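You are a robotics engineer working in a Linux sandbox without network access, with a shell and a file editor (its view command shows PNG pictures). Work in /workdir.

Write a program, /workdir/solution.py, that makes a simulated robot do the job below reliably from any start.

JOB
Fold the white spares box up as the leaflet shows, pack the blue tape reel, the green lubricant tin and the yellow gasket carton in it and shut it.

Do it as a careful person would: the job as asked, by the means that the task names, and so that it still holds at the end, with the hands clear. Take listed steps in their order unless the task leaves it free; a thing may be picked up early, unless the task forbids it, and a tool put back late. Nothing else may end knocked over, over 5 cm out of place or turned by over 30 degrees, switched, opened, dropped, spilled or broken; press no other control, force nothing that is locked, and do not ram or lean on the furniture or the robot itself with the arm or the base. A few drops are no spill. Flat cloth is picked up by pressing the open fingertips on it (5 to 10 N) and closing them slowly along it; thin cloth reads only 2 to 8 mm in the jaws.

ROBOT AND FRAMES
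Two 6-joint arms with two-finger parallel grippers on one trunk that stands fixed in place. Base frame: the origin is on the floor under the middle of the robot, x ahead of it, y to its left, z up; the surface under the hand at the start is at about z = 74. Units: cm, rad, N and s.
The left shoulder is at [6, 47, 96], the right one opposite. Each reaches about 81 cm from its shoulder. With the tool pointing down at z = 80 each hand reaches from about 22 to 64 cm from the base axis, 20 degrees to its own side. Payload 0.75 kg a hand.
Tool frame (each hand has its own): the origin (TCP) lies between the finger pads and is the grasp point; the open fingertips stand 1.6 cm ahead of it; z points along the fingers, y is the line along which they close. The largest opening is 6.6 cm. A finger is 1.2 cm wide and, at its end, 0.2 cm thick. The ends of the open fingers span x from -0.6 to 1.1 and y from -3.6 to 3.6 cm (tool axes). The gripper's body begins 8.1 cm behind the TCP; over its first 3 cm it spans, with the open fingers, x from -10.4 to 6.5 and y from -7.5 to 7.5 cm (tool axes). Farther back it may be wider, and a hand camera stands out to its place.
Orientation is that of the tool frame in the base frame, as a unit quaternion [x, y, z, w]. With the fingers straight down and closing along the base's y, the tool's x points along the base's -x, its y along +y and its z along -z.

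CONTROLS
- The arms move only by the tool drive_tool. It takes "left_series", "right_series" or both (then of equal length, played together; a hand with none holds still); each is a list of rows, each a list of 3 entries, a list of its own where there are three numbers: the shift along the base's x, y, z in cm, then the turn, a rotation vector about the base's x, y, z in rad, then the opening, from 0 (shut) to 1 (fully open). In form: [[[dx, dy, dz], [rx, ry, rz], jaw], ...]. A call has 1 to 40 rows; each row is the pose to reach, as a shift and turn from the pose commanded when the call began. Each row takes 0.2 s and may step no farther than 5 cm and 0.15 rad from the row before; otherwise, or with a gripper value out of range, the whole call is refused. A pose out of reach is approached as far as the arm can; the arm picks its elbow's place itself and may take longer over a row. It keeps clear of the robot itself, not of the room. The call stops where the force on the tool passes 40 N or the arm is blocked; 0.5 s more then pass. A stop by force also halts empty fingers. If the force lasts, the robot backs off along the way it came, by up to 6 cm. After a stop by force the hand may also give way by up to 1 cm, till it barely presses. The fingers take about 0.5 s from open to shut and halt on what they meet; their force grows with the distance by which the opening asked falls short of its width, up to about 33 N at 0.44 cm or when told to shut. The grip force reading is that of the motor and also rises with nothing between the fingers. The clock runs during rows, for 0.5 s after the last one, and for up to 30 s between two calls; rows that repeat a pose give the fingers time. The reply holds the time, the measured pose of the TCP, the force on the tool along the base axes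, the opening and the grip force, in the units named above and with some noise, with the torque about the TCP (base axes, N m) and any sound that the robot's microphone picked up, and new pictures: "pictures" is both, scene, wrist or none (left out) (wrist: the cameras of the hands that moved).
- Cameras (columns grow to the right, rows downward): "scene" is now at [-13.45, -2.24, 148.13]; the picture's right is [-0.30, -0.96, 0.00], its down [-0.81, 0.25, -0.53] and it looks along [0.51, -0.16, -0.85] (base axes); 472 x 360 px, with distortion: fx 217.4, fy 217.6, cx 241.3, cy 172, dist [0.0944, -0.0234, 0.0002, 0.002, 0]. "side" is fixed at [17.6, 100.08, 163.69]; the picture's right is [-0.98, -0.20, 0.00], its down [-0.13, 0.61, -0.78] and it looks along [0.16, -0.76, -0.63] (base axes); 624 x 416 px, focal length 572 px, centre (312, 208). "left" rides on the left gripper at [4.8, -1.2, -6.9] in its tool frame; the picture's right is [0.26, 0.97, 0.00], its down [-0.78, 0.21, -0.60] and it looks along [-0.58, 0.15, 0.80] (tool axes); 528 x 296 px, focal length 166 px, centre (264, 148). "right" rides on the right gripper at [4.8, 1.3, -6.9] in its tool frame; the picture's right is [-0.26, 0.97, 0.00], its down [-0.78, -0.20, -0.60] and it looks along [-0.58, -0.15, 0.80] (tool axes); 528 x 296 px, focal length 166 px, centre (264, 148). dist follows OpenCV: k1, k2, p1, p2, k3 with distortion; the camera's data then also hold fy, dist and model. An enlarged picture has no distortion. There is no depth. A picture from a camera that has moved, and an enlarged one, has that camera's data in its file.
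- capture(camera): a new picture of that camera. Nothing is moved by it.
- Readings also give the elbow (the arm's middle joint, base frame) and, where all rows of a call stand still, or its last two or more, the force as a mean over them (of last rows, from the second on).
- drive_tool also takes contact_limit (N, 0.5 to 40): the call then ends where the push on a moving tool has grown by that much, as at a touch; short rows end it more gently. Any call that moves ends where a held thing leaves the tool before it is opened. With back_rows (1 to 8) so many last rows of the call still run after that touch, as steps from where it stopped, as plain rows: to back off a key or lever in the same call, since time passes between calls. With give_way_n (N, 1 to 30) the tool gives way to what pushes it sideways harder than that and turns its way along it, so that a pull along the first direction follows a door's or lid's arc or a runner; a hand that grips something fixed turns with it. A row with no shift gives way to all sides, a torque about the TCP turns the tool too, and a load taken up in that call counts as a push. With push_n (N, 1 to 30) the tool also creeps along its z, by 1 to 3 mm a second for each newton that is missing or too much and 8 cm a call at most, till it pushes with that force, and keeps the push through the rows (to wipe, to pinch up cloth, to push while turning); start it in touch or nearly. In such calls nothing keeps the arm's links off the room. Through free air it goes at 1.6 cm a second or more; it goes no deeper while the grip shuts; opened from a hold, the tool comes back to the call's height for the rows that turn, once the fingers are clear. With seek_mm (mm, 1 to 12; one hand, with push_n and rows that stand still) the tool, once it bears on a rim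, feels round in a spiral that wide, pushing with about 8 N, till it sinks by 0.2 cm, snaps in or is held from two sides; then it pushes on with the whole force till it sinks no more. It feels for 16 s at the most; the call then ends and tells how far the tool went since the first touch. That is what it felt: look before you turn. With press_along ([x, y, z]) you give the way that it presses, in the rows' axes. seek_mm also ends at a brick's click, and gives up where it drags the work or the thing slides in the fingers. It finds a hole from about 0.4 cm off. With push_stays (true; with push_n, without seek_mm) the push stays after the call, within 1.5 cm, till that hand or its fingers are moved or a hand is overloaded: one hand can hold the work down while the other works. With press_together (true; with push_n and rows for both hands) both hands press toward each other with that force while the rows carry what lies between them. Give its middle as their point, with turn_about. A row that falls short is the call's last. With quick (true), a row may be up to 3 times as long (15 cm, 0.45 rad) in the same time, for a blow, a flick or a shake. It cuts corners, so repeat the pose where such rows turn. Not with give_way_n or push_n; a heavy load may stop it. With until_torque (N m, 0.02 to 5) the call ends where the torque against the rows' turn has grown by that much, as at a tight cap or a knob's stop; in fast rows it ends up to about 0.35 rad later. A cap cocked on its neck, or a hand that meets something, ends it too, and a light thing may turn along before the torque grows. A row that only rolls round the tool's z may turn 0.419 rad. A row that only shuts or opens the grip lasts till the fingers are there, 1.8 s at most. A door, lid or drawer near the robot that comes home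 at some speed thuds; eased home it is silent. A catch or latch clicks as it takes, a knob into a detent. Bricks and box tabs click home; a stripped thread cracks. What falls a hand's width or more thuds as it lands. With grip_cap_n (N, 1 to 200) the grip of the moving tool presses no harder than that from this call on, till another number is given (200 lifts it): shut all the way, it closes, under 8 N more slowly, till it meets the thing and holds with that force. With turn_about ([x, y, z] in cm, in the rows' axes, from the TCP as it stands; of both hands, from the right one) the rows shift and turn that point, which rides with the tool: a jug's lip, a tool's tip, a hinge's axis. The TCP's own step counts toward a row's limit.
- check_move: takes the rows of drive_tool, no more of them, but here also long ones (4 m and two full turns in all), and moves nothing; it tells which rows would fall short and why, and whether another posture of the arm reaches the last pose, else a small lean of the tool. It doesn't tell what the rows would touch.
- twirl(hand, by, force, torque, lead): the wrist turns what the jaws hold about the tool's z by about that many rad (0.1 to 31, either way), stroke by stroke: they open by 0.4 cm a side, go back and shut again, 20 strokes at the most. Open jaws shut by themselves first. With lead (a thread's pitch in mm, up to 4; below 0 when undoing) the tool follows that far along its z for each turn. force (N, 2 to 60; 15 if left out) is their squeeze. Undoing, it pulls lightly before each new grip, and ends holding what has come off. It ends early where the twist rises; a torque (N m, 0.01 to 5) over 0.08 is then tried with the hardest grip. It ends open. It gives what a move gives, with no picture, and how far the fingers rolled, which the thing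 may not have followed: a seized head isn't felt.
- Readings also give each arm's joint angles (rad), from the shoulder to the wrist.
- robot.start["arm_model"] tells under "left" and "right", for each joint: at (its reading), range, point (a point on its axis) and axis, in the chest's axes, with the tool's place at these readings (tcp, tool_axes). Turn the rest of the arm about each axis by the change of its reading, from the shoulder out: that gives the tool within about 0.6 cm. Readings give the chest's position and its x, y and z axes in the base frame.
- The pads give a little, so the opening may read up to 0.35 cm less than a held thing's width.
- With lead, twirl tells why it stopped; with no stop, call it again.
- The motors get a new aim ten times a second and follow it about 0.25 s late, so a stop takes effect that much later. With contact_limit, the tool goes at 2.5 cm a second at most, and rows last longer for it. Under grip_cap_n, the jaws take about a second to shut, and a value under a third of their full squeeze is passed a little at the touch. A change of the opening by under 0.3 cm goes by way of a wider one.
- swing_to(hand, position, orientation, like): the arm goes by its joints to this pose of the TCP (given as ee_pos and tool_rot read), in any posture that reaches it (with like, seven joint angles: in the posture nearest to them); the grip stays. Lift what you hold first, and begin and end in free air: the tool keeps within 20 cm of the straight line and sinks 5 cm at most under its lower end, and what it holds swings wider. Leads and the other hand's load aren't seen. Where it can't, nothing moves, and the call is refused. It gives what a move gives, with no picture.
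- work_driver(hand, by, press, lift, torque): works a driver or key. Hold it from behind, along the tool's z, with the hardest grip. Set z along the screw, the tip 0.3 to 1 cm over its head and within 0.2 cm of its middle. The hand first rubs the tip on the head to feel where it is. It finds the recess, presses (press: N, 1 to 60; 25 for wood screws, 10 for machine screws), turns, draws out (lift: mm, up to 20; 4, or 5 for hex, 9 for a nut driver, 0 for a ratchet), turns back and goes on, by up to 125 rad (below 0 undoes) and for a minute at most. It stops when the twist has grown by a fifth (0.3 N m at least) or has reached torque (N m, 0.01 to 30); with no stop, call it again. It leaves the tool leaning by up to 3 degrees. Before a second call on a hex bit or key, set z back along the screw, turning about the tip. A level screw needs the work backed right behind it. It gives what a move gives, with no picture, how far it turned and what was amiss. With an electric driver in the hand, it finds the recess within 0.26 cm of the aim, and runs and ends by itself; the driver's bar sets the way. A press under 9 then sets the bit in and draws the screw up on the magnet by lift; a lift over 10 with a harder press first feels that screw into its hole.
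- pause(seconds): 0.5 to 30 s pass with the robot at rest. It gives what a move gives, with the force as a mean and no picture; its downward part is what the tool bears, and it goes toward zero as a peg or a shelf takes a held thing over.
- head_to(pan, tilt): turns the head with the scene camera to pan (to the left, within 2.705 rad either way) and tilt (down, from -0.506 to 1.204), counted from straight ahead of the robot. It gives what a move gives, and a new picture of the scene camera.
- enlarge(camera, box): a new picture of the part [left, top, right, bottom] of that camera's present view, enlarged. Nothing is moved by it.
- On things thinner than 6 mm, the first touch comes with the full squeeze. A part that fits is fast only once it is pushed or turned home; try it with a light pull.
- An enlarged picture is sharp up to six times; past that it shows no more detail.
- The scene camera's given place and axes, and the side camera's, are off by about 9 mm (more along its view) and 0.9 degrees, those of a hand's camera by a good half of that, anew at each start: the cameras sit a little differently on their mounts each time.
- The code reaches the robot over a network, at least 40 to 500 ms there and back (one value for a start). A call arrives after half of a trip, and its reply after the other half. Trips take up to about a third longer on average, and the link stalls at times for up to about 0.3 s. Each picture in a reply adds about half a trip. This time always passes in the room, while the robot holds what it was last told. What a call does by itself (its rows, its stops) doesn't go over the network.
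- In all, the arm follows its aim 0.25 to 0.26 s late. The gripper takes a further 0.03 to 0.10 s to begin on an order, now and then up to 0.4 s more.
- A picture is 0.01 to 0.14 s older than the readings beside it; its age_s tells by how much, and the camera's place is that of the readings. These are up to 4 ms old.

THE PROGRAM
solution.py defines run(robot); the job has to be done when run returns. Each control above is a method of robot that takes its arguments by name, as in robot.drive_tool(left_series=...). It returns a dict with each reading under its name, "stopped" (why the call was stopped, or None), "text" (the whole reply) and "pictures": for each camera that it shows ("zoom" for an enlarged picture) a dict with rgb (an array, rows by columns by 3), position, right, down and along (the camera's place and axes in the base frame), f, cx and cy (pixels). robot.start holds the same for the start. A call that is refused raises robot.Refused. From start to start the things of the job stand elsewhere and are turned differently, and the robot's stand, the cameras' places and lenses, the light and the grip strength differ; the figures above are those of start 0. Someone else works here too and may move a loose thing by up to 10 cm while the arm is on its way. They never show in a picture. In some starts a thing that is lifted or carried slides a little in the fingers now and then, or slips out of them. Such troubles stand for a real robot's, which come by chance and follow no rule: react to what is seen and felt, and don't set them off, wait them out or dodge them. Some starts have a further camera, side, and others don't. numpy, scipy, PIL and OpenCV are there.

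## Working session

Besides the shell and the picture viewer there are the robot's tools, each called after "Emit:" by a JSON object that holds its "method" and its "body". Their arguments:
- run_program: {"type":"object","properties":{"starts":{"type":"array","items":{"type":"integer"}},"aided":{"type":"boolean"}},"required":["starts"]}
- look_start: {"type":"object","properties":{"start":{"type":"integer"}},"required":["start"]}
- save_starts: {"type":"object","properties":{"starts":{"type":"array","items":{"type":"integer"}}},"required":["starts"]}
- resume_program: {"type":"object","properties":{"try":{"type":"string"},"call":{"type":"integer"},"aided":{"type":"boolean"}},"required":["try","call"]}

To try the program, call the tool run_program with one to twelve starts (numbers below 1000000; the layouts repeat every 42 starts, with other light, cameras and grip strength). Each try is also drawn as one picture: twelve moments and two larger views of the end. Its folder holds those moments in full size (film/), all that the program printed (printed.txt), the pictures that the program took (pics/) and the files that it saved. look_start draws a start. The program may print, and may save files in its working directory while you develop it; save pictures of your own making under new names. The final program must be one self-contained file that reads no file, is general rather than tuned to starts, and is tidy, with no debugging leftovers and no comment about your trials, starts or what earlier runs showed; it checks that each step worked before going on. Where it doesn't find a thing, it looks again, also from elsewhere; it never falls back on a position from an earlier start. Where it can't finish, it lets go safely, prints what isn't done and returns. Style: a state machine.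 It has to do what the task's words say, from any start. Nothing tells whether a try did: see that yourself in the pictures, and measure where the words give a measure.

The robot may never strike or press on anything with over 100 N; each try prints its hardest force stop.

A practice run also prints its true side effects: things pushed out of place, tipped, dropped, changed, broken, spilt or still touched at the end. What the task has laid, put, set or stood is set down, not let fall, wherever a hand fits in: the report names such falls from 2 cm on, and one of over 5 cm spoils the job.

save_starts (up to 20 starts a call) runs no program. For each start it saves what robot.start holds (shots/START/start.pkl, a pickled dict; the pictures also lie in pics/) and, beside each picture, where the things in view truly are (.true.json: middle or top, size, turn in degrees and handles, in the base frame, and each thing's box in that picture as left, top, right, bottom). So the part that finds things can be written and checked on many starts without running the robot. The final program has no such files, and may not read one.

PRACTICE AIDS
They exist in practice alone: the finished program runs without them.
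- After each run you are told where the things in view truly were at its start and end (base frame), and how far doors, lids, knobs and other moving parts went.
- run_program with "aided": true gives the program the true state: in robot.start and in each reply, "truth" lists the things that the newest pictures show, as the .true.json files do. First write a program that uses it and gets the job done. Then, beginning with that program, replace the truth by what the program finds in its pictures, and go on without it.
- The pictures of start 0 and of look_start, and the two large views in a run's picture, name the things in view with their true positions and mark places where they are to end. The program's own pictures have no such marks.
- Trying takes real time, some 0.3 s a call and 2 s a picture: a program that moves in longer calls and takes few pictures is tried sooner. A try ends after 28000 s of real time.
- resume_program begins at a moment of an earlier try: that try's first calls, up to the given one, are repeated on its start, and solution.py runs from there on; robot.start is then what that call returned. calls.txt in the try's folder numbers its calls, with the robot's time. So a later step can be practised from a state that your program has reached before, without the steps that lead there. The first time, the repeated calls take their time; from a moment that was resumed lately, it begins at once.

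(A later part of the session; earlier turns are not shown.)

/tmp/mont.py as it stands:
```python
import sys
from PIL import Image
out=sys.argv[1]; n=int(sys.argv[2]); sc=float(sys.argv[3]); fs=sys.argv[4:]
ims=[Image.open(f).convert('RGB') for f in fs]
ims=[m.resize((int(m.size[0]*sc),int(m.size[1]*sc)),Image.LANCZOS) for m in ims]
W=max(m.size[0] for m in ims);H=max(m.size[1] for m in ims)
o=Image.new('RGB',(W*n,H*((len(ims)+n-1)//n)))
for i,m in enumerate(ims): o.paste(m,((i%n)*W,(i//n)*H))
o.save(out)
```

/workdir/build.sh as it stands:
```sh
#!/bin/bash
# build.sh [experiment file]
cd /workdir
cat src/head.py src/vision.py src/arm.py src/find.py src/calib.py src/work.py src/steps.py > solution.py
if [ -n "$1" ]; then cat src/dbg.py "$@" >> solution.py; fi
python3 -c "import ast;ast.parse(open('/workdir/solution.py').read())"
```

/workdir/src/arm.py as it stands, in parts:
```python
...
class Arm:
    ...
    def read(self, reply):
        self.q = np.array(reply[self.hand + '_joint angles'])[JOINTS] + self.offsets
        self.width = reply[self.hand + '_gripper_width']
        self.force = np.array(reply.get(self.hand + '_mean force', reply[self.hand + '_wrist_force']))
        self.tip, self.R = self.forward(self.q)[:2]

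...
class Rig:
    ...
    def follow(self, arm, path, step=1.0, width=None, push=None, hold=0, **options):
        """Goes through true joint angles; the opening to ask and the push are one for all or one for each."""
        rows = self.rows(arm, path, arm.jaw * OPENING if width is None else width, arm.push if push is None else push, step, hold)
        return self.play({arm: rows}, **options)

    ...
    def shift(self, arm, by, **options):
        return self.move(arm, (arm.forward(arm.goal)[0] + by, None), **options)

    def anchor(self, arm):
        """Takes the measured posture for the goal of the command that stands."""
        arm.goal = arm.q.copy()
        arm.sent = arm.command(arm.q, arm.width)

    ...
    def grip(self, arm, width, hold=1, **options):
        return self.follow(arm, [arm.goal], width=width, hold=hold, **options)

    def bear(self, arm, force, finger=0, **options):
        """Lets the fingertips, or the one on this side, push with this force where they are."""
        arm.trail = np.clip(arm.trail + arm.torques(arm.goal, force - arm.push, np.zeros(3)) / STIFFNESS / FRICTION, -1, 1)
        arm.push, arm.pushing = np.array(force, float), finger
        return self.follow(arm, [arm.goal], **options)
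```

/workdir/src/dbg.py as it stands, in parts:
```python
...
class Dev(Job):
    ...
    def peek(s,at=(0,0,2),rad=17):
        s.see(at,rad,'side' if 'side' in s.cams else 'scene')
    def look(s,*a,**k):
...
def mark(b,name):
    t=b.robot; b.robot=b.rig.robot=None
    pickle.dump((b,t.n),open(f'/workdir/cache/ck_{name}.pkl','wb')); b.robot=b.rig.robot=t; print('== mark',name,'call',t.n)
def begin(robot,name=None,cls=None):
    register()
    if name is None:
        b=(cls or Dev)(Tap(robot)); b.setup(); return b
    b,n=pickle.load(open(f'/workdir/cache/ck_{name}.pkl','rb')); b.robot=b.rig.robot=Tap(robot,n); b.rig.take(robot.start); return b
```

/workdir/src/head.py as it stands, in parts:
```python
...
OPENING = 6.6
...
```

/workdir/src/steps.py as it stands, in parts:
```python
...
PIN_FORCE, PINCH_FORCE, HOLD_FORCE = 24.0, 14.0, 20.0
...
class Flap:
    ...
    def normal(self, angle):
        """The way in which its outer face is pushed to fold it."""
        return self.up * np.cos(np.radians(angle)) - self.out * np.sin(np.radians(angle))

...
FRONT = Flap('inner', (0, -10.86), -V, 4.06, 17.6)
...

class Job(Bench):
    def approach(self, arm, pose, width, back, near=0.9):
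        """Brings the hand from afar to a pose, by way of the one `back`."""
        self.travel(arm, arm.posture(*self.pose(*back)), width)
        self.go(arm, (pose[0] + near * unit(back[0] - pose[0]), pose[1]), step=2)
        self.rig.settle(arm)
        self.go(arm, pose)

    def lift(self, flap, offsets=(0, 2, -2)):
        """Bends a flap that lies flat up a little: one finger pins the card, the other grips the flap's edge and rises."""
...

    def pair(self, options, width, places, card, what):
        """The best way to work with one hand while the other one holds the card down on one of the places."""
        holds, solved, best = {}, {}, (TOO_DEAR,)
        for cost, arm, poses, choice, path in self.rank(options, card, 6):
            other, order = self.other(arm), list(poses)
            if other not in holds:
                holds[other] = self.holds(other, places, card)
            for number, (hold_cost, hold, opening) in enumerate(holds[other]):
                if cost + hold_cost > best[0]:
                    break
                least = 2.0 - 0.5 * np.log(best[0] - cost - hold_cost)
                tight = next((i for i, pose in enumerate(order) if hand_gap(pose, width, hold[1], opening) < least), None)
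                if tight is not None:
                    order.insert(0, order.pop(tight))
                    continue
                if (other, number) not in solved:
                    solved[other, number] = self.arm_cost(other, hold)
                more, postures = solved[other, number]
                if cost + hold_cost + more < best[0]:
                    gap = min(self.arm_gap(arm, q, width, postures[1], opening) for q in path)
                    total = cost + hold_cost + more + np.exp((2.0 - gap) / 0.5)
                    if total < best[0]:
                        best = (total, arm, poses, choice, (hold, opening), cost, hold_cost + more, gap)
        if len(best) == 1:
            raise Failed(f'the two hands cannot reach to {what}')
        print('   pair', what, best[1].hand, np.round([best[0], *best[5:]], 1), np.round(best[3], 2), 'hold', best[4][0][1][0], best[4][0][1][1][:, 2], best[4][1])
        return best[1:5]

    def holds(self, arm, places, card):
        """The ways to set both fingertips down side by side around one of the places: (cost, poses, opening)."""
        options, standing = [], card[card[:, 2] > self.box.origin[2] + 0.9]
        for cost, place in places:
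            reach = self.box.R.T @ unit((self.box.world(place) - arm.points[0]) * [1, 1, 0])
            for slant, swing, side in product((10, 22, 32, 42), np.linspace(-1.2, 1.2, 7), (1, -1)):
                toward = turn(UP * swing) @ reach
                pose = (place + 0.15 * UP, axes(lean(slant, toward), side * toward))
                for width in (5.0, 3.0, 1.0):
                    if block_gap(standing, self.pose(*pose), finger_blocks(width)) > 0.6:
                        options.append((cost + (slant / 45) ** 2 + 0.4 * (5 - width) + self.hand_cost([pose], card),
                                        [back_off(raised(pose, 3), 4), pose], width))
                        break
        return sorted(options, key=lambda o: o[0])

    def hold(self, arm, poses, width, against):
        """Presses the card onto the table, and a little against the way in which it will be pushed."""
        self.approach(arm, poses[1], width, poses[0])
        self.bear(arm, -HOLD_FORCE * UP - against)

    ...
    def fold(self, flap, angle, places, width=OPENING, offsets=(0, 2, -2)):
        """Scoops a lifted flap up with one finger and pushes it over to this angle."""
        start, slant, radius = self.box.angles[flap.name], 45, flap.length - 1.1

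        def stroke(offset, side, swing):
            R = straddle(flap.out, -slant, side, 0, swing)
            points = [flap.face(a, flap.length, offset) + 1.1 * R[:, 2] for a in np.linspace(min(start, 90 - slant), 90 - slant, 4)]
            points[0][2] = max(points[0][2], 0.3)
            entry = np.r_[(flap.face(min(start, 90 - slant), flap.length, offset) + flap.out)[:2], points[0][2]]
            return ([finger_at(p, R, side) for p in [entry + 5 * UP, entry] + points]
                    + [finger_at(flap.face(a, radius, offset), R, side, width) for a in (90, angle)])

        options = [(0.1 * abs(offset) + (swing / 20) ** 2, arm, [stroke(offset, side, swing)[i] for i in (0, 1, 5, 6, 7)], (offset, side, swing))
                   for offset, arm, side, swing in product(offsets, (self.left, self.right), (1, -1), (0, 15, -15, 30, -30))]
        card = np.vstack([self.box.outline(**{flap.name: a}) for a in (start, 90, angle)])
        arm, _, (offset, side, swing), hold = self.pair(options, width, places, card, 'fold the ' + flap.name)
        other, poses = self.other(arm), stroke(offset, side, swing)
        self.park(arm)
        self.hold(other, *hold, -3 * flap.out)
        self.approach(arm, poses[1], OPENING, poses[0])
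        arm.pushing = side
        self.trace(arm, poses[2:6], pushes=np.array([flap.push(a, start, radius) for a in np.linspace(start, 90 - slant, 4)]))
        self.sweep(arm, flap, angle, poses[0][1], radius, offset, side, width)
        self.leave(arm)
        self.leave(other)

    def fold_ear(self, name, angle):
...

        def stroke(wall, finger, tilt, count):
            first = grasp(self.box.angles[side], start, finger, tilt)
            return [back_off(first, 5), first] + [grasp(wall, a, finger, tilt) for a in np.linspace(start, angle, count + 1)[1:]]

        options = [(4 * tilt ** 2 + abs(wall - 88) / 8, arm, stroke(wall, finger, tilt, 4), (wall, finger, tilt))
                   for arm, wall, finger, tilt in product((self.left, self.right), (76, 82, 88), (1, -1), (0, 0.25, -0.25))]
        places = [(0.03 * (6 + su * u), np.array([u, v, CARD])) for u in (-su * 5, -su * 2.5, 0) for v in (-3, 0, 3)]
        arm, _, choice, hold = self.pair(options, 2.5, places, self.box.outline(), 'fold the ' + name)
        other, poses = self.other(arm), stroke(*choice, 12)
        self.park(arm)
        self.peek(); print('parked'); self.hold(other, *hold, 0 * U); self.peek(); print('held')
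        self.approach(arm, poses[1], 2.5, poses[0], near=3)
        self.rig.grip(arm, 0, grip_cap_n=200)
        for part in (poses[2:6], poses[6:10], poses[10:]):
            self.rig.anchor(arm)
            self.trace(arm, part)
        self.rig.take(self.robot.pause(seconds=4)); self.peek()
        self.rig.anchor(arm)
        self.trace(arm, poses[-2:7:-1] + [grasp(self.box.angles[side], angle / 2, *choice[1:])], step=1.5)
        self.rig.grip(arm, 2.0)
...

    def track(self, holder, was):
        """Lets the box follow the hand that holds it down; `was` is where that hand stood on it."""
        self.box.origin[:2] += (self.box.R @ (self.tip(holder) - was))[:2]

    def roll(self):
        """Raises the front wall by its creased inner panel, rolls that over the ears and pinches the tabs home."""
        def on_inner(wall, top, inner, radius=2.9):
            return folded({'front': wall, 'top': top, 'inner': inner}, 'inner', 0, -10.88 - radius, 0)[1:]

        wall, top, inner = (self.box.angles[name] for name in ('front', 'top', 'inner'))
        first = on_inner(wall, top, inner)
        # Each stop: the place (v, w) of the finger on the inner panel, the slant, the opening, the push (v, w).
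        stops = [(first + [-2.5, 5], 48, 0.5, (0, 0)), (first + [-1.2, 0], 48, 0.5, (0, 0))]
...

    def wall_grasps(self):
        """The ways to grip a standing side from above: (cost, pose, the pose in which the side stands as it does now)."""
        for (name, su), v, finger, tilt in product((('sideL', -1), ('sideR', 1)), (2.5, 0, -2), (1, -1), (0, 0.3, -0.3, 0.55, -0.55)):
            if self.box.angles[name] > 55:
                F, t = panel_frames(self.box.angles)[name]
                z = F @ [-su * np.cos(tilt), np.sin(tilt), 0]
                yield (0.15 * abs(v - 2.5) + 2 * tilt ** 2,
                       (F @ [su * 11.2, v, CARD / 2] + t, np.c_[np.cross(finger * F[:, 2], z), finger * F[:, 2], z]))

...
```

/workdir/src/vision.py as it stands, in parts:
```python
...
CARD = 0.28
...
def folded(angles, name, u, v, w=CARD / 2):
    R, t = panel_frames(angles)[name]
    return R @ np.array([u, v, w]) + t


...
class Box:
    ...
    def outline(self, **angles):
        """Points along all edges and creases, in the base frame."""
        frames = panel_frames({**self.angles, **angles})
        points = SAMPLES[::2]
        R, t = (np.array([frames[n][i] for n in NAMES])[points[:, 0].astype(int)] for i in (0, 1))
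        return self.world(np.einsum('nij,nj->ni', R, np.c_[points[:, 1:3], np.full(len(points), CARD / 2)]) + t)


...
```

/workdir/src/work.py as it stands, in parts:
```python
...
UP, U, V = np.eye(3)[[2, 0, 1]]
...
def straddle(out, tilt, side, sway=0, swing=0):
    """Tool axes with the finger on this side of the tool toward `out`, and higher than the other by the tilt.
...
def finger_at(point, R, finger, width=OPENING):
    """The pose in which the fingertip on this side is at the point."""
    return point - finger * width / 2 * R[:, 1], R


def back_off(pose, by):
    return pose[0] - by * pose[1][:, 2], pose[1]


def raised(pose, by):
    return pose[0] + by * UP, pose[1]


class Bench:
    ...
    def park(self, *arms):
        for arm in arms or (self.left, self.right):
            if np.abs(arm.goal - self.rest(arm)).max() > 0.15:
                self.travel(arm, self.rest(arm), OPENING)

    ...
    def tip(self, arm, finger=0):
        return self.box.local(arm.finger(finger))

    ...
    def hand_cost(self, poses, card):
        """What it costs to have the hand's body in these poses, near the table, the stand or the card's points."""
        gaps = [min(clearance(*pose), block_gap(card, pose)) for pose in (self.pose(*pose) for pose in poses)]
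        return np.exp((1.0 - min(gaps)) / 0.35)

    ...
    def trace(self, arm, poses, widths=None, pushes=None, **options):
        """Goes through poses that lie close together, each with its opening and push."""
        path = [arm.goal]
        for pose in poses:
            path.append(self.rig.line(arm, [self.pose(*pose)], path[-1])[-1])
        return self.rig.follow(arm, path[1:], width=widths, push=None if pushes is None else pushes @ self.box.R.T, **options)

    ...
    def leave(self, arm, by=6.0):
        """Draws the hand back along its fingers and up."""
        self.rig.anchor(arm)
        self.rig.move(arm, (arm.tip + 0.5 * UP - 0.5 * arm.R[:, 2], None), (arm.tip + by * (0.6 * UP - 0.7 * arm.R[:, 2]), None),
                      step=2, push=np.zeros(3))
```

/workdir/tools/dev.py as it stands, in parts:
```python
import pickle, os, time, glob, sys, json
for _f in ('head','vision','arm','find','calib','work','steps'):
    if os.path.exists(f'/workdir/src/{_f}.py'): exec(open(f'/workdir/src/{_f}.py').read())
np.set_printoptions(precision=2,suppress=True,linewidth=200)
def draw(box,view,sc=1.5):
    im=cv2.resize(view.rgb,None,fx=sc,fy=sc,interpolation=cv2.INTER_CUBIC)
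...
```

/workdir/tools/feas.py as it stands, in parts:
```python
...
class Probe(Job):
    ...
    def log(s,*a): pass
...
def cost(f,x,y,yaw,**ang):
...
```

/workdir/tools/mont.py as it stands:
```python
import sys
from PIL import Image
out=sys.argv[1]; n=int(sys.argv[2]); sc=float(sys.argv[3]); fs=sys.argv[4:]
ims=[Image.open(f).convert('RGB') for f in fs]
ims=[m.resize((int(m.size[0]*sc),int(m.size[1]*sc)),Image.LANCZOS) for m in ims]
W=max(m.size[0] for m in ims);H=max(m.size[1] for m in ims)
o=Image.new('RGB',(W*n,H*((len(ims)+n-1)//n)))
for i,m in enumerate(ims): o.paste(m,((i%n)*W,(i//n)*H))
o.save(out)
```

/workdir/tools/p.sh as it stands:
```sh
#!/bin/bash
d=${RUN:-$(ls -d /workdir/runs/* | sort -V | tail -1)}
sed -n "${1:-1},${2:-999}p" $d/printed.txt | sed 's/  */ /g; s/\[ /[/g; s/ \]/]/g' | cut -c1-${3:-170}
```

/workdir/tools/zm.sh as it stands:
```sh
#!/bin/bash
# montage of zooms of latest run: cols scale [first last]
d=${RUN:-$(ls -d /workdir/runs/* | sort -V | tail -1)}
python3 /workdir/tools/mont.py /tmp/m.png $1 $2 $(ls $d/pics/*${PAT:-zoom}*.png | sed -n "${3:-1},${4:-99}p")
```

View /tmp/m.png

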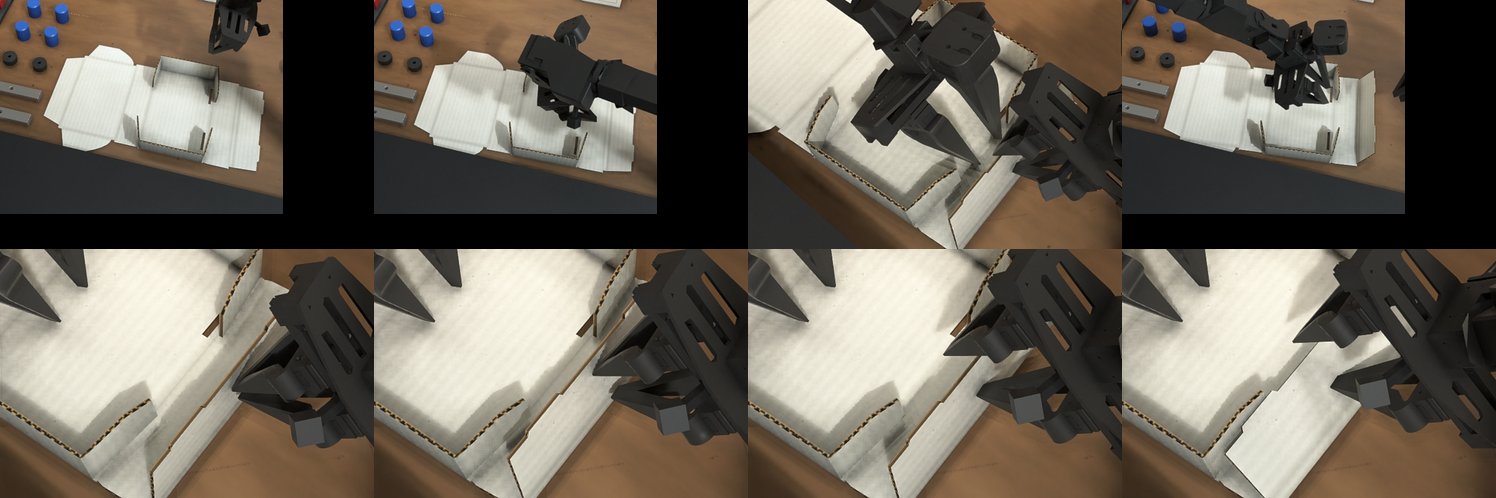

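```bash
cd /workdir; python3 - <<'E'
s=open('src/steps.py').read()
a=s.index("    def roll(self):"); b=s.index("    def wall_grasps(self):")
new='''    def stroke(self, out, stops, holds, offsets, what, keys):
        """Leads one hand through stops in the plane across a crease, while the other one holds the card."""
        def pose(stop, offset, side, sway):
            finger, place, slant, width, _ = stop
            return finger_at(place + offset * np.cross(UP, out), straddle(out, -slant, side, sway), finger * side, width)

        options = [(0.1 * abs(offset) + (sway / 15) ** 2, arm, [pose(stops[i], offset, side, sway) for i in (0, 1, *keys)], (offset, side, sway))
                   for offset, arm, side, sway in product(offsets, (self.left, self.right), (1, -1), (0, 8, -8, 16, -16))]
        arm, poses, choice, hold = self.pair(options, stops[keys[-1]][3], holds, self.box.outline(), what)
        other, side = self.other(arm), choice[1]
        self.park(arm)
        self.hold(other, *hold, 3 * out)
        was = self.tip(other, hold[2])
        self.approach(arm, poses[1], stops[1][3], poses[0])
        self.rig.grip(arm, stops[1][3], grip_cap_n=200)
        for stop in stops[2:]:
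            self.box.origin[:2] += (self.box.R @ (self.tip(other, hold[2]) - was))[:2]
            self.rig.anchor(arm)
            arm.pushing = stop[0] * side
            self.trace(arm, [pose(stop, *choice)], stop[3], stop[4])
            print(np.array(stop[1][1:]).round(1), self.tip(arm, -side)[1:].round(1), self.tip(arm, side)[1:].round(1), (self.box.R.T @ arm.force).round(), end=''); self.peek((0, -6, 3), 12)
        return arm, lambda stop: pose(stop, *choice)

    def crease_front(self):
        """Scoops the front wall up against a finger of the holding hand and bends its inner panel over."""
        def holds(arm, card):
            options = []
            for u, tilt, side, sway in product((0, 1.2, -1.2), (30, 36, 42), (1, -1), (0, 10, -10, 20, -20)):
                pose = finger_at(np.array([u, -5.25, CARD + 0.1]), straddle(-V, tilt, side, sway), -side, 2.8)
                options.append((0.1 * abs(tilt - 36) + (sway / 15) ** 2 + self.hand_cost([pose], card), [back_off(raised(pose, 3), 4), pose], 2.8, -side))
            return sorted(options, key=lambda o: o[0])

        edge = folded(self.box.angles, 'inner', 0, -14.92, 0)
        low = edge * [1, 1, 0] + max(0.45, edge[2] - 1.2) * UP
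        stops = [(1, place, 45, OPENING, 0 * V) for place in (low - V + 6 * UP, low - V, low + 0.9 * V)]
        stops += [(1, on_front(wall, top, 15, 2.7), 45, width, pressing(wall + top + 15, force))
                  for wall, top, width, force in ((5, 5, OPENING, 1), (20, 10, 5, 2), (42, 12, 2.5, 2.5), (45, 30, 1.5, 4), (45, 50, 1.5, 4), (45, 68, 1.5, 4))]
        stops += [(1, on_front(30, 25, 15, 2.7), 45, 1.5, 0 * V)]
        arm, _ = self.stroke(-V, stops, holds, (4, -4, 5.5, -5.5), 'crease the front wall', (5, 8))
        self.leave(arm)
        self.leave(self.other(arm))

    def roll(self):
        """Pushes the front wall up, rolls its inner panel over the ears and pinches the tabs home."""
        def on_wall(angle, radius):
            return folded({'front': angle}, 'front', 0, -5.91 - radius, 0)

        wall = self.box.angles['front']
        edge = folded(self.box.angles, 'inner', 0, -14.92, 0)
        low = on_wall(wall, 3.4) * [1, 1, 0] + max(0.4, on_wall(wall, 3.4)[2] - 0.5) * UP
        entry = low - 3 * V
        stops = [(1, place, 45, OPENING, 0 * V) for place in (entry + 6 * UP - 3 * V, entry, low)]
        stops += [(1, on_wall(angle, 3.8), slant, OPENING, pressing(angle, 3)) for angle, slant in ((max(wall, 35), 47), (60, 52), (82, 57))]
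        stops += [(1, on_wall(84, 3.8), 57, 3.5, pressing(84, 3))]
        for top, inner, slant in ((55, 10, 45), (80, 15, 32), (85, 40, 22), (88, 60, 15), (90, 75, 12)):
            place = on_front(86, top, inner, 2.5)
            stops.append((-1, place, slant, (place[1] + 6.3) / np.cos(np.radians(slant)), np.array([0, 2.0, -4])))
        places = [(0.6 * v, np.array([u, v, CARD])) for u in (-1.5, 0, 1.5) for v in (1, 2.2, 3.4)]
        arm, pose = self.stroke(-V, stops, self.holds_on(places), (0, -1.5), 'roll the front wall', (6, 11, 8))
        self.rig.grip(arm, 0); self.log(arm); self.peek((0, -6, 3), 12)
        self.leave(self.other(arm)); self.peek((0, -6, 3), 12)
        self.rig.anchor(arm)
        self.trace(arm, [pose((-1, np.array([0, -5.1, 1.4]), 0, 0.95, None))], 0, np.array([0, 0, -6.0])); self.log(arm); self.peek((0, -6, 3), 12)
        self.rig.anchor(arm)
        self.rig.follow(arm, [arm.goal], width=4.0, push=np.zeros(3)); self.peek((0, -6, 3), 12)
        self.leave(arm)

'''
s=s[:a]+new+s[b:]
a=s.index("    def track(self"); b=s.index("    def stroke(self, out")
s=s[:a]+s[b:]
s=s.replace('''class Job(Bench):''','''def on_front(wall, top, inner, radius):
    """A point of the inner panel's outer face, with the front's three creases at these angles."""
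    return folded({'front': wall, 'top': top, 'inner': inner}, 'inner', 0, -10.88 - radius, 0)


def pressing(slope, force):
    return force * FRONT.normal(slope)


class Job(Bench):''')
s=s.replace("def pair(self, options, width, places, card, what):","def pair(self, options, width, holds_of, card, what):")
s=s.replace("holds[other] = self.holds(other, places, card)","holds[other] = holds_of(other, card)")
s=s.replace("(hold_cost, hold, opening) in enumerate","(hold_cost, hold, opening, finger) in enumerate").replace("(hold, opening), cost","(hold, opening, finger), cost")
s=s.replace("[back_off(raised(pose, 3), 4), pose], width))","[back_off(raised(pose, 3), 4), pose], width, 0))")
s=s.replace("    def holds(self, arm, places, card):","    def holds_on(self, places):\n        return lambda arm, card: self.holds(arm, places, card)\n\n    def holds(self, arm, places, card):")
s=s.replace("def hold(self, arm, poses, width, against):","def hold(self, arm, poses, width, finger, against):").replace("self.bear(arm, -HOLD_FORCE * UP - against)","self.bear(arm, -HOLD_FORCE * UP - against, finger)")
s=s.replace("self.pair(options, width, places, card, 'fold","self.pair(options, width, self.holds_on(places), card, 'fold").replace("self.pair(options, 2.5, places,","self.pair(options, 2.5, self.holds_on(places),")
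s=s.replace("        self.peek(); print('parked'); self.hold(other, *hold, 0 * U); self.peek(); print('held')\n","        self.hold(other, *hold, 0 * U)\n")
open('src/steps.py','w').write(s)
E
grep -n "self.hold(other" src/steps.py
cat > /tmp/t.py <<'E'
exec(open('/workdir/tools/feas.py').read())
A=dict(sideL=91,sideR=91,earFL=85,earFR=85,earBL=80,earBR=80,top=3,inner=12)
for x,y in((33.3,3),(35,0),(33,6),(35,10)): print(cost(lambda p:p.crease_front(),x,y,0,**A),cost(lambda p:p.roll(),x,y,0,**{**A,'inner':10,'top':40,'front':20}))
E
time python3 /tmp/t.py
```

```text
193:        self.hold(other, *hold, -3 * flap.out)
221:        self.hold(other, *hold, 0 * U)
245:        self.hold(other, *hold, 3 * out)
 2.1r  8.0r
 1.8r  7.8r
 2.3r  8.0r
 2.1r  7.6r
real	0m10.497s
user	0m8.300s
sys	0m0.282s
```

```bash
cd /workdir; sed -i 's/self.hold(other, \*hold, 3 \* out)/self.hold(other, *hold, -3 * out)/' src/steps.py; cat > /tmp/e.py <<'E'
def run(robot):
    b=begin(robot,'lf2'); rig=b.rig; L,Rr=b.left,b.right; robot=b.robot
    b.look()
    b.watch=('front','top','inner')
    b.crease_front(); b.look()
    mark(b,'cr')
    b.roll(); b.look(); mark(b,'front')
E
./build.sh /tmp/e.py; tail -3 runs/043_start31/calls.txt | cut -c1-100; head -3 runs/043_start31/calls.txt | cut -c1-100
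```

```text
292 692.4 s enlarge
293 694.2 s drive_tool
294 694.4 s enlarge
1 1.7 s head_to
2 3.9 s drive_tool
3 10.2 s drive_tool
```

Emit:
{"method": "resume_program", "body": {"try": "043_start31", "call": 231, "aided": true}}

```text
start 31: the program ran to its end; ended at 685 s after 73 calls; force stops 0; side effects: none; picture: runs/044_start31/film.png
truly, at the start (base frame, cm): white spares box middle [33.6, -0.5, 74.1], turned -74.0 degrees; blue tape reel middle [49.9, -18.2, 74.8], turned -95.0 degrees; white spares box inside top [33.7, -0.5, 74.3], turned -74.0 degrees; green lubricant tin middle [34.8, -20.5, 74.9], turned -124.0 degrees; yellow gasket carton middle [58.3, -18.8, 74.9], turned 120.0 degrees; black diffuser middle [36.1, -34.2, 75.2], turned -90.0 degrees; black diffuser middle [27.3, -34.2, 75.2], turned -90.0 degrees; black diffuser middle [44.9, -34.2, 75.2], turned -90.0 degrees; white spares box back wall middle [41.3, 1.8, 74.1], turned to -0.0 degrees (shut 90.0, open 0.0); white spares box left side middle [30.4, 10.3, 74.1], turned to 0.0 degrees (shut 90.0, open 0.0); white spares box left back ear middle [38.1, 12.6, 74.1], turned to 0.0 degrees (shut 90.0, open 0.0); cream impeller middle [36.1, -43.0, 75.0], turned -73.0 degrees; white spares box front wall middle [25.8, -2.8, 74.1], turned to -0.0 degrees (shut 90.0, open 0.0); white spares box left front ear middle [22.4, 8.0, 74.1], turned to -0.0 degrees (shut 90.0, open 0.0); white spares box wall top middle [23.4, -3.5, 74.1], turned to -0.0 degrees (shut 90.0, open 0.0); cream impeller middle [27.3, -43.0, 75.0], turned -90.0 degrees
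truly, at the end (base frame, cm): white spares box middle [32.8, 2.9, 74.1], turned 3.0 degrees; blue tape reel middle [49.9, -18.2, 74.8], turned -95.0 degrees; white spares box inside top [32.8, 3.0, 74.3], turned 3.0 degrees; green lubricant tin middle [34.8, -20.5, 74.9], turned -124.0 degrees; yellow gasket carton middle [58.3, -18.8, 74.9], turned 120.0 degrees; white spares box back wall middle [32.4, 10.9, 74.2], turned to 0.0 degrees (shut 90.0, open 0.0); white spares box left back ear middle [25.2, 8.8, 76.7], turned to 73.8 degrees (shut 90.0, open 0.0); white spares box right back ear middle [39.3, 8.9, 76.3], turned to 86.0 degrees (shut 90.0, open 0.0); white spares box right front ear middle [39.6, -2.7, 76.4], turned to 82.4 degrees (shut 90.0, open 0.0); white spares box front wall middle [33.2, -5.2, 74.2], turned to 0.1 degrees (shut 90.0, open 0.0); white spares box wall top middle [33.3, -7.7, 74.2], turned to 0.2 degrees (shut 90.0, open 0.0); white spares box left front ear middle [26.2, -3.3, 76.8], turned to 83.7 degrees (shut 90.0, open 0.0); white spares box lid middle [32.0, 18.5, 74.2], turned to -0.1 degrees (shut 90.0, open 0.0); white spares box right side middle [42.0, 3.3, 76.3], turned to 88.6 degrees (shut 90.0, open 0.0); white spares box inner wall middle [33.5, -10.1, 74.2], turned to 0.1 degrees (shut 90.0, open 0.0); white spares box left side middle [23.2, 2.4, 76.3], turned to 78.6 degrees (shut 90.0, open 0.0)
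truly, parts that move: white spares box back wall turns from 90 (shut) to 0 (open) degrees: -0 at the start, -0 to 0.2 on the way, 0 at the end; white spares box left side turns from 90 (shut) to 0 (open) degrees: 0 at the start, 0 to 94.6 on the way, 78.6 at the end; white spares box left back ear turns from 90 (shut) to 0 (open) degrees: 0 at the start, -43.9 to 155.5 on the way, 73.8 at the end; white spares box front wall turns from 90 (shut) to 0 (open) degrees: -0 at the start, -0.1 to 0.3 on the way, 0.1 at the end; white spares box left front ear turns from 90 (shut) to 0 (open) degrees: -0 at the start, -43.9 to 159.2 on the way, 83.7 at the end; white spares box wall top turns from 90 (shut) to 0 (open) degrees: -0 at the start, -0.1 to 6.2 on the way, 0.2 at the end; white spares box right back ear turns from 90 (shut) to 0 (open) degrees: -43.1 at the start, -43.1 to 152.9 on the way, 86 at the end; white spares box right side turns from 90 (shut) to 0 (open) degrees: 94.3 at the start, 74.3 to 94.3 on the way, 88.6 at the end
   see ([33.5, 2.4, 74.2], 1.0, 0) sideR 89 sideL 79 earBR 86 earBL 74 earFR 82 earFL 84
   pair crease the front wall right [2.  1.2 0.6 3.1] [ 5.5 -1.   0. ] hold [-1.2  -6.38  1.2 ] [ 0.   -0.59 -0.81] 2.8
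[-14.    0.4] [-10.6   4.9] [-15.3   0.3] [ -9. -14.  10.]   see ([33.5, 2.4, 74.1], 2.0, 0) 
[-13.4   1.6] [-7.2  6.5] [-11.8   1.8] [-1. -1. -4.]   see ([33.4, 2.5, 74.1], 3.0, 0) 
[-12.5   3.8] [-8.4  7.6] [-11.9   4. ] [ 4.  3. -4.]   see ([33.4, 2.5, 74.1], 3.0, 0) 
[-10.6   6. ] [-8.8  7.7] [-10.6   6. ] [-0. -1. -3.]   see ([33.4, 2.5, 74.1], 3.0, 0) 
[-9.3  6.5] [-7.5  7.9] [-8.6  6.8] [-4. -4.  1.]   see ([33.4, 2.5, 74.1], 3.0, 0) 
[-8.1  6.4] [-7.3  7. ] [-8.3  6. ] [-5. -4.  2.]   see ([33.4, 2.5, 74.1], 3.0, 0) 
[-7.1  6. ] [-6.6  6.7] [-7.7  5.7] [-2. -3.  3.]   see ([33.4, 2.5, 74.1], 3.0, 0) 
[-11.1   5.3] [-10.7   6.6] [-11.7   5.5] [ 5.  4. -4.]   see ([33.4, 2.5, 74.1], 3.0, 0) 
   see ([33.1, 2.8, 74.2], 3.0, 0) 
== mark cr call 261
   pair roll the front wall right [7.8 2.1 5.1 2.2] [ 0 -1 -8] hold [0.   3.4  0.43] [ 0.07 -0.52 -0.85] 3.0
[-9.3  0.4] [-5.   5.2] [-9.7  0.5] [-4. -7.  6.]   see ([33.2, 2.6, 74.1], 3.0, 0) 
[-9.1  2.2] [-3.3  7.8] [-7.7  2.8] [ 5.  3. -3.]   see ([33.2, 2.6, 74.1], 3.0, 0) 
[-7.9  3.4] [-3.7  8.6] [-7.7  3.4] [ 5.  4. -3.]   see ([33.2, 2.6, 74.1], 3.0, 0) 
[-6.6  3.9] [-3.   9.4] [-6.6  3.9] [-0. -0.  2.]   see ([33.2, 2.6, 74.1], 3.0, 0) 
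[-6.4  3.9] [-4.6  6.6] [-6.5  3.7] [1. 2. 1.]   see ([33.2, 2.6, 74.1], 3.0, 0) 
[-3.6  6.2] [-4.7  4.6] [-7.6  2. ] [-1. -1. -4.]   see ([33.2, 2.5, 74.1], 3.0, 0) 
[-3.1  4.7] [-2.9  5. ] [-6.2  2.9] [-4. -4.  1.]   see ([33.2, 2.5, 74.1], 3.0, 0) 
[-3.3  3.4] [-3.3  3.6] [-6.2  2.4] [-3. -5.  2.]   see ([33.2, 2.5, 74.1], 3.0, 0) 
[-4.   2.6] [-3.9  2.6] [-6.2  1.9] [-4. -6.  1.]   see ([33.2, 2.5, 74.1], 3.0, 0) 
[-4.6  2.2] [-4.4  2.3] [-6.   1.9] [-4. -6.  1.]   see ([33.2, 2.5, 74.1], 3.0, 0) 
 r [ 0.15 -5.27  2.05] goal [-0.   -5.45  1.99] F [-5. -6.  1.] w 0.0 ff 18.4
   see ([33.2, 2.5, 74.1], 3.0, 0) 
   see ([32.8, 2.9, 74.1], 3.0, 0) 
 r [ 0.65 -6.59  1.03] goal [-0.   -5.58  1.4 ] F [-5. -7.  1.] w 0.0 ff 18.0
   see ([32.8, 2.9, 74.1], 3.0, 0) 
   see ([32.8, 2.9, 74.1], 3.0, 0) 
   see ([32.8, 2.9, 74.1], 3.0, 0) 
== mark front call 304
```

```bash
cd /workdir; cat > /tmp/e.py <<'E'
def run(robot):
    b=begin(robot,'lf2'); rig=b.rig; L,Rr=b.left,b.right; robot=b.robot
    for a in (L,Rr): rig.anchor(a)
    b.look()
    for _ in range(3):
        if b.box.angles['top']+b.box.angles['inner']>6: break
        b.lift(FRONT); b.look()
    b.watch=('front','top','inner')
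    b.crease_front(); b.look()
    if b.box.angles['front']<8: return
    mark(b,'cr')
    b.roll(); b.look(); mark(b,'front')
E
./build.sh /tmp/e.py
```

```text
(no output)
```

Emit:
{"method": "resume_program", "body": {"try": "043_start31", "call": 231, "aided": true}}

```text
start 31: the program ran to its end; ended at 718 s after 90 calls; force stops 0; side effects: spares box front is still touched; spares box inner is still touched; picture: runs/045_start31/film.png
truly, at the start (base frame, cm): white spares box middle [33.6, -0.5, 74.1], turned -74.0 degrees; blue tape reel middle [49.9, -18.2, 74.8], turned -95.0 degrees; white spares box inside top [33.7, -0.5, 74.3], turned -74.0 degrees; green lubricant tin middle [34.8, -20.5, 74.9], turned -124.0 degrees; yellow gasket carton middle [58.3, -18.8, 74.9], turned 120.0 degrees; black diffuser middle [36.1, -34.2, 75.2], turned -90.0 degrees; black diffuser middle [27.3, -34.2, 75.2], turned -90.0 degrees; black diffuser middle [44.9, -34.2, 75.2], turned -90.0 degrees; white spares box back wall middle [41.3, 1.8, 74.1], turned to -0.0 degrees (shut 90.0, open 0.0); white spares box left side middle [30.4, 10.3, 74.1], turned to 0.0 degrees (shut 90.0, open 0.0); white spares box left back ear middle [38.1, 12.6, 74.1], turned to 0.0 degrees (shut 90.0, open 0.0); cream impeller middle [36.1, -43.0, 75.0], turned -73.0 degrees; white spares box front wall middle [25.8, -2.8, 74.1], turned to -0.0 degrees (shut 90.0, open 0.0); white spares box left front ear middle [22.4, 8.0, 74.1], turned to -0.0 degrees (shut 90.0, open 0.0); white spares box wall top middle [23.4, -3.5, 74.1], turned to -0.0 degrees (shut 90.0, open 0.0); cream impeller middle [27.3, -43.0, 75.0], turned -90.0 degrees
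truly, at the end (base frame, cm): white spares box middle [32.9, 1.0, 80.2], turned 2.0 degrees; blue tape reel middle [49.9, -18.2, 74.8], turned -95.0 degrees; white spares box inside top [32.9, 1.2, 80.3], turned 2.0 degrees; green lubricant tin middle [34.8, -20.5, 74.9], turned -124.0 degrees; yellow gasket carton middle [58.3, -18.8, 74.9], turned 120.0 degrees; white spares box inner wall middle [33.0, -2.3, 85.4], turned to 41.7 degrees (shut 90.0, open 0.0); white spares box front wall middle [33.1, -4.8, 83.9], turned to 71.8 degrees (shut 90.0, open 0.0); white spares box wall top middle [33.1, -4.6, 86.2], turned to 75.8 degrees (shut 90.0, open 0.0); white spares box back wall middle [32.6, 8.8, 78.1], turned to 0.6 degrees (shut 90.0, open 0.0); white spares box left front ear middle [26.7, -4.1, 83.7], turned to 88.7 degrees (shut 90.0, open 0.0); white spares box right back ear middle [39.4, 7.3, 80.7], turned to 86.0 degrees (shut 90.0, open 0.0); white spares box right front ear middle [39.5, -3.6, 83.7], turned to 88.7 degrees (shut 90.0, open 0.0); white spares box left back ear middle [25.9, 7.3, 80.6], turned to 74.1 degrees (shut 90.0, open 0.0); white spares box lid middle [32.3, 16.1, 76.3], turned to 1.0 degrees (shut 90.0, open 0.0); white spares box left side middle [23.8, 1.2, 82.3], turned to 90.6 degrees (shut 90.0, open 0.0); white spares box right side middle [42.0, 1.9, 82.3], turned to 90.6 degrees (shut 90.0, open 0.0)
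truly, parts that move: white spares box back wall turns from 90 (shut) to 0 (open) degrees: -0 at the start, -0.1 to 2.7 on the way, 0.6 at the end; white spares box left side turns from 90 (shut) to 0 (open) degrees: 0 at the start, 0 to 90.6 on the way, 90.6 at the end; white spares box left back ear turns from 90 (shut) to 0 (open) degrees: 0 at the start, 0 to 74.1 on the way, 74.1 at the end; white spares box front wall turns from 90 (shut) to 0 (open) degrees: -0 at the start, -0.2 to 91.5 on the way, 71.8 at the end; white spares box left front ear turns from 90 (shut) to 0 (open) degrees: -0 at the start, -0 to 102.3 on the way, 88.7 at the end; white spares box wall top turns from 90 (shut) to 0 (open) degrees: -0 at the start, -0 to 98.4 on the way, 75.8 at the end; white spares box inner wall turns from 90 (shut) to 0 (open) degrees: -0.4 at the start, -0.4 to 57.1 on the way, 41.7 at the end; white spares box right front ear turns from 90 (shut) to 0 (open) degrees: 82.4 at the start, 82.4 to 111.3 on the way, 88.7 at the end
.9, 74.1], 2.0, 0) earFR 84 front 46 top 9 inner 18
[-9.3  6.5] [-8.   8.1] [-9.1  6.9] [-5. -8.  2.]   see ([33.4, 2.9, 74.1], 2.0, 0) front 48 top 18 inner 28
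[-8.1  6.4] [-6.8  7.9] [-7.9  6.8] [-5. -6.  6.]   see ([33.4, 2.9, 74.1], 2.0, 0) front 48 top 35 inner 31
[-7.1  6. ] [-6.3  6.8] [-7.4  5.8] [-8. -9.  8.]   see ([33.4, 2.9, 74.1], 2.0, 0) front 38 top 63 inner 30
[-11.1   5.3] [-10.5   5.9] [-11.5   4.8] [ 4.  4. -2.]   see ([33.4, 2.9, 74.1], 2.0, 0) front 24 top 30 inner 14
   see ([33.1, 3.3, 74.2], 2.0, 0) front 23 top 30 inner 14
== mark cr call 279
   pair roll the front wall right [7.9 2.6 4.5 2.1] [-1.5 -1.   0. ] hold [0.   3.4  0.43] [-0.12 -0.52 -0.85] 1.0
[-9.1  0.9] [-4.5  5.5] [-9.2  0.9] [-2. -3.  2.]   see ([33.2, 3.1, 74.1], 2.0, 0) front 23 top 30 inner 14
[-9.1  2.2] [-4.1  7. ] [-8.5  2.1] [ 6.  4. -7.]   see ([33.2, 3.1, 74.2], 2.0, 0) front 42 top 30 inner 14
[-7.9  3.4] [-4.   8.1] [-8.1  3. ] [ 4.  3. -8.]   see ([33.2, 3.1, 74.4], 2.0, 2) front 50 top 30 inner 14 back 3
[-6.6  3.9] [-3.1  9.4] [-6.7  3.9] [-5. -7.  0.]   see ([33.2, 3.1, 74.4], 2.0, 2) earFR 88 earFL 87 front 79 top 30 inner 14
[-6.4  3.9] [-4.2  7.5] [-6.1  4.5] [-1. -5.  4.]   see ([33.2, 3.1, 74.1], 2.0, 0) sideR 87 earFR 111 earFL 96 front 92 top 30 inner 14 back 1
[-3.6  6.2] [-3.8  5.8] [-6.6  3.1] [-1. -2.  0.]   see ([33.2, 3.1, 74.1], 2.0, 0) earFR 93 earFL 94 front 84 top 52 inner 21
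[-3.1  4.7] [-3.   4.9] [-6.3  2.9] [-3. -5.  6.]   see ([33.2, 3.1, 74.1], 2.0, 0) sideL 84 earFL 102 front 91 top 62 inner 25
[-3.3  3.4] [-3.1  4. ] [-6.2  2.8] [ -9. -14.  16.]   see ([33.2, 3.1, 74.1], 2.0, 0) sideL 87 earFR 99 earFL 98 front 91 top 68 inner 39
[-4.   2.6] [-3.8  2.6] [-6.2  1.9] [-5. -9. 11.]   see ([33.2, 3.1, 74.1], 2.0, 0) sideR 90 sideL 90 earFR 93 earFL 93 front 91 top 98 inner 42
[-4.6  2.2] [-4.3  2.2] [-6.2  1.8] [-2. -6.  9.]   see ([33.2, 3.1, 74.1], 2.0, 0) front 91 top 98 inner 56
 r [-1.14 -6.19  1.86] [-1.13 -4.35  2.27] goal [-1.5  -5.45  1.99] F [-1. -4. 12.] w 1.88 ff 22.8
   see ([33.2, 3.1, 74.1], 2.0, 0) earFR 91 earFL 91 front 90 top 98 inner 56
   see ([33.2, 3.2, 74.1], 2.0, 0) front 90 top 98 inner 57
 r [-1.17 -6.19  2.01] [-1.17 -4.3   2.05] goal [-1.5  -5.58  1.4 ] F [-2. -1. 14.] w 1.89 ff 22.8
   see ([33.2, 3.2, 74.1], 2.0, 0) earFR 90 earFL 90 front 90 top 98 inner 57
   see ([33.1, 1.6, 74.1], 2.0, 0) front 83 top 82 inner 40
   see ([32.9, 1.0, 80.2], 2.0, 15) front 72 top 76 inner 42
== mark front call 321
```

```bash
cd /workdir; tools/p.sh 1 12 150; n=$(ls runs/045_start31/pics/*zoom*.png | wc -l); tools/zm.sh 4 0.62 $((n-9)) $((n-2))
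```

```text
 see ([33.5, 2.4, 74.2], 1.0, 0) sideR 89 sideL 79 earBR 86 earBL 74 earFR 82 earFL 84
 lift inner right 2.3 [-2. -8.82 0.28] -1 0
 see ([33.5, 2.9, 74.2], 2.0, 0) top 2 inner 9
 pair crease the front wall right [2. 1.2 0.6 3.1] [5.5 -1. 0.] hold [-1.2 -6.38 1.2] [0. -0.59 -0.81] 2.8
[-14. 0.4] [-9.8 5.] [-14.5 0.3] [-4. -4. 1.] see ([33.4, 2.9, 74.1], 2.0, 0) front 1 top 3 inner 11
[-13.4 1.6] [-8.7 6.1] [-13.3 1.5] [-1. -4. -4.] see ([33.4, 2.9, 74.1], 2.0, 0) front 6 top 8 inner 17
[-12.5 3.8] [-8.5 7.3] [-12. 3.7] [3. -0. -7.] see ([33.4, 2.9, 74.1], 2.0, 0) front 23 top 9 inner 18
[-10.6 6.] [-8.4 8.] [-10.2 6.2] [0. -2. -6.] see ([33.4, 2.9, 74.1], 2.0, 0) earFR 84 front 46 top 9 inner 18
[-9.3 6.5] [-8. 8.1] [-9.1 6.9] [-5. -8. 2.] see ([33.4, 2.9, 74.1], 2.0, 0) front 48 top 18 inner 28
[-8.1 6.4] [-6.8 7.9] [-7.9 6.8] [-5. -6. 6.] see ([33.4, 2.9, 74.1], 2.0, 0) front 48 top 35 inner 31
[-7.1 6.] [-6.3 6.8] [-7.4 5.8] [-8. -9. 8.] see ([33.4, 2.9, 74.1], 2.0, 0) front 38 top 63 inner 30
[-11.1 5.3] [-10.5 5.9] [-11.5 4.8] [4. 4. -2.] see ([33.4, 2.9, 74.1], 2.0, 0) front 24 top 30 inner 14
```

View /tmp/m.png

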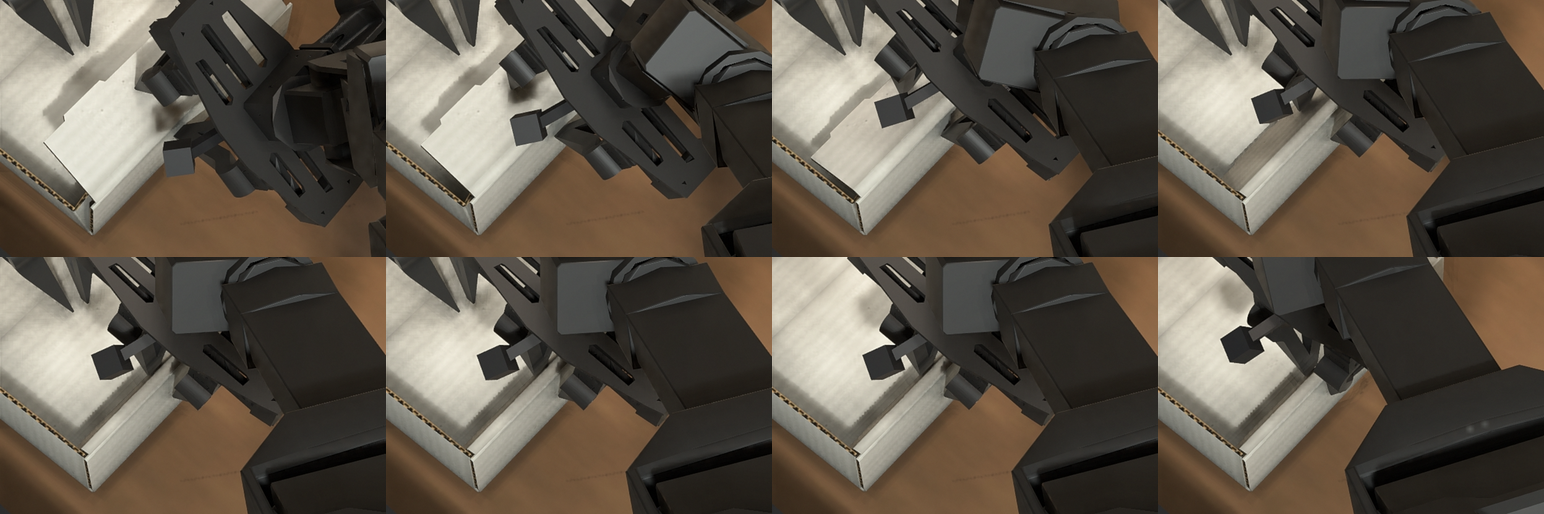

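```bash
cd /workdir; python3 - <<'E'
s=open('src/steps.py').read()
a=s.index("        stops += [(1, on_wall(angle, 3.8)"); b=s.index("    def wall_grasps(self):")
s=s[:a]+'''        stops += [(1, on_wall(angle, 3.6), slant, OPENING, pressing(angle, 2)) for angle, slant in ((max(wall, 35), 47), (58, 52), (76, 57))]
        stops += [(1, on_wall(78, 3.6), 57, 3.5, pressing(84, 2))]
        for top, inner, slant, down in ((45, 20, 45, 2), (55, 40, 33, 3), (58, 65, 22, 3), (60, 90, 14, 1), (62, 108, 10, -1)):
            place = on_front(85, top, inner, 2.6)
            stops.append((-1, place, slant, (place[1] + 6.3) / np.cos(np.radians(slant)), np.array([0, 1.5, -down])))
        places = [(0.6 * v, np.array([u, v, CARD])) for u in (-1.5, 0, 1.5) for v in (1, 2.2, 3.4)]
        arm, pose = self.stroke(-V, stops, self.holds_on(places), (0, -1.5), 'roll the front wall', (6, 11, 8))
        self.rig.grip(arm, 0); self.log(arm); self.peek((0, -6, 3), 12)
        for _ in range(4):
            if arm.width < 1.15:
                break
            self.rig.anchor(arm)
            self.rig.shift(arm, 0.3 * UP, push=3 * UP, hold=1); self.log(arm); self.peek((0, -6, 3), 12)
        self.rig.anchor(arm)
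        self.rig.follow(arm, [arm.goal], push=np.zeros(3))
        self.leave(self.other(arm)); self.peek((0, -6, 3), 12)
        self.rig.anchor(arm)
        self.trace(arm, [pose((-1, np.array([0, -5.1, 1.6]), 0, 0.95, None))], 0, np.array([0, 0, -8.0])); self.log(arm); self.peek((0, -6, 3), 12)
        self.rig.anchor(arm)
        self.trace(arm, [pose((1, np.array([0, -7.5, 2.4]), 0, OPENING, None))], OPENING, np.zeros(3)); self.peek((0, -6, 3), 12)
        self.leave(arm)

'''+s[b:]
open('src/steps.py','w').write(s)
E
./build.sh /tmp/e.py
```

```text
(no output)
```

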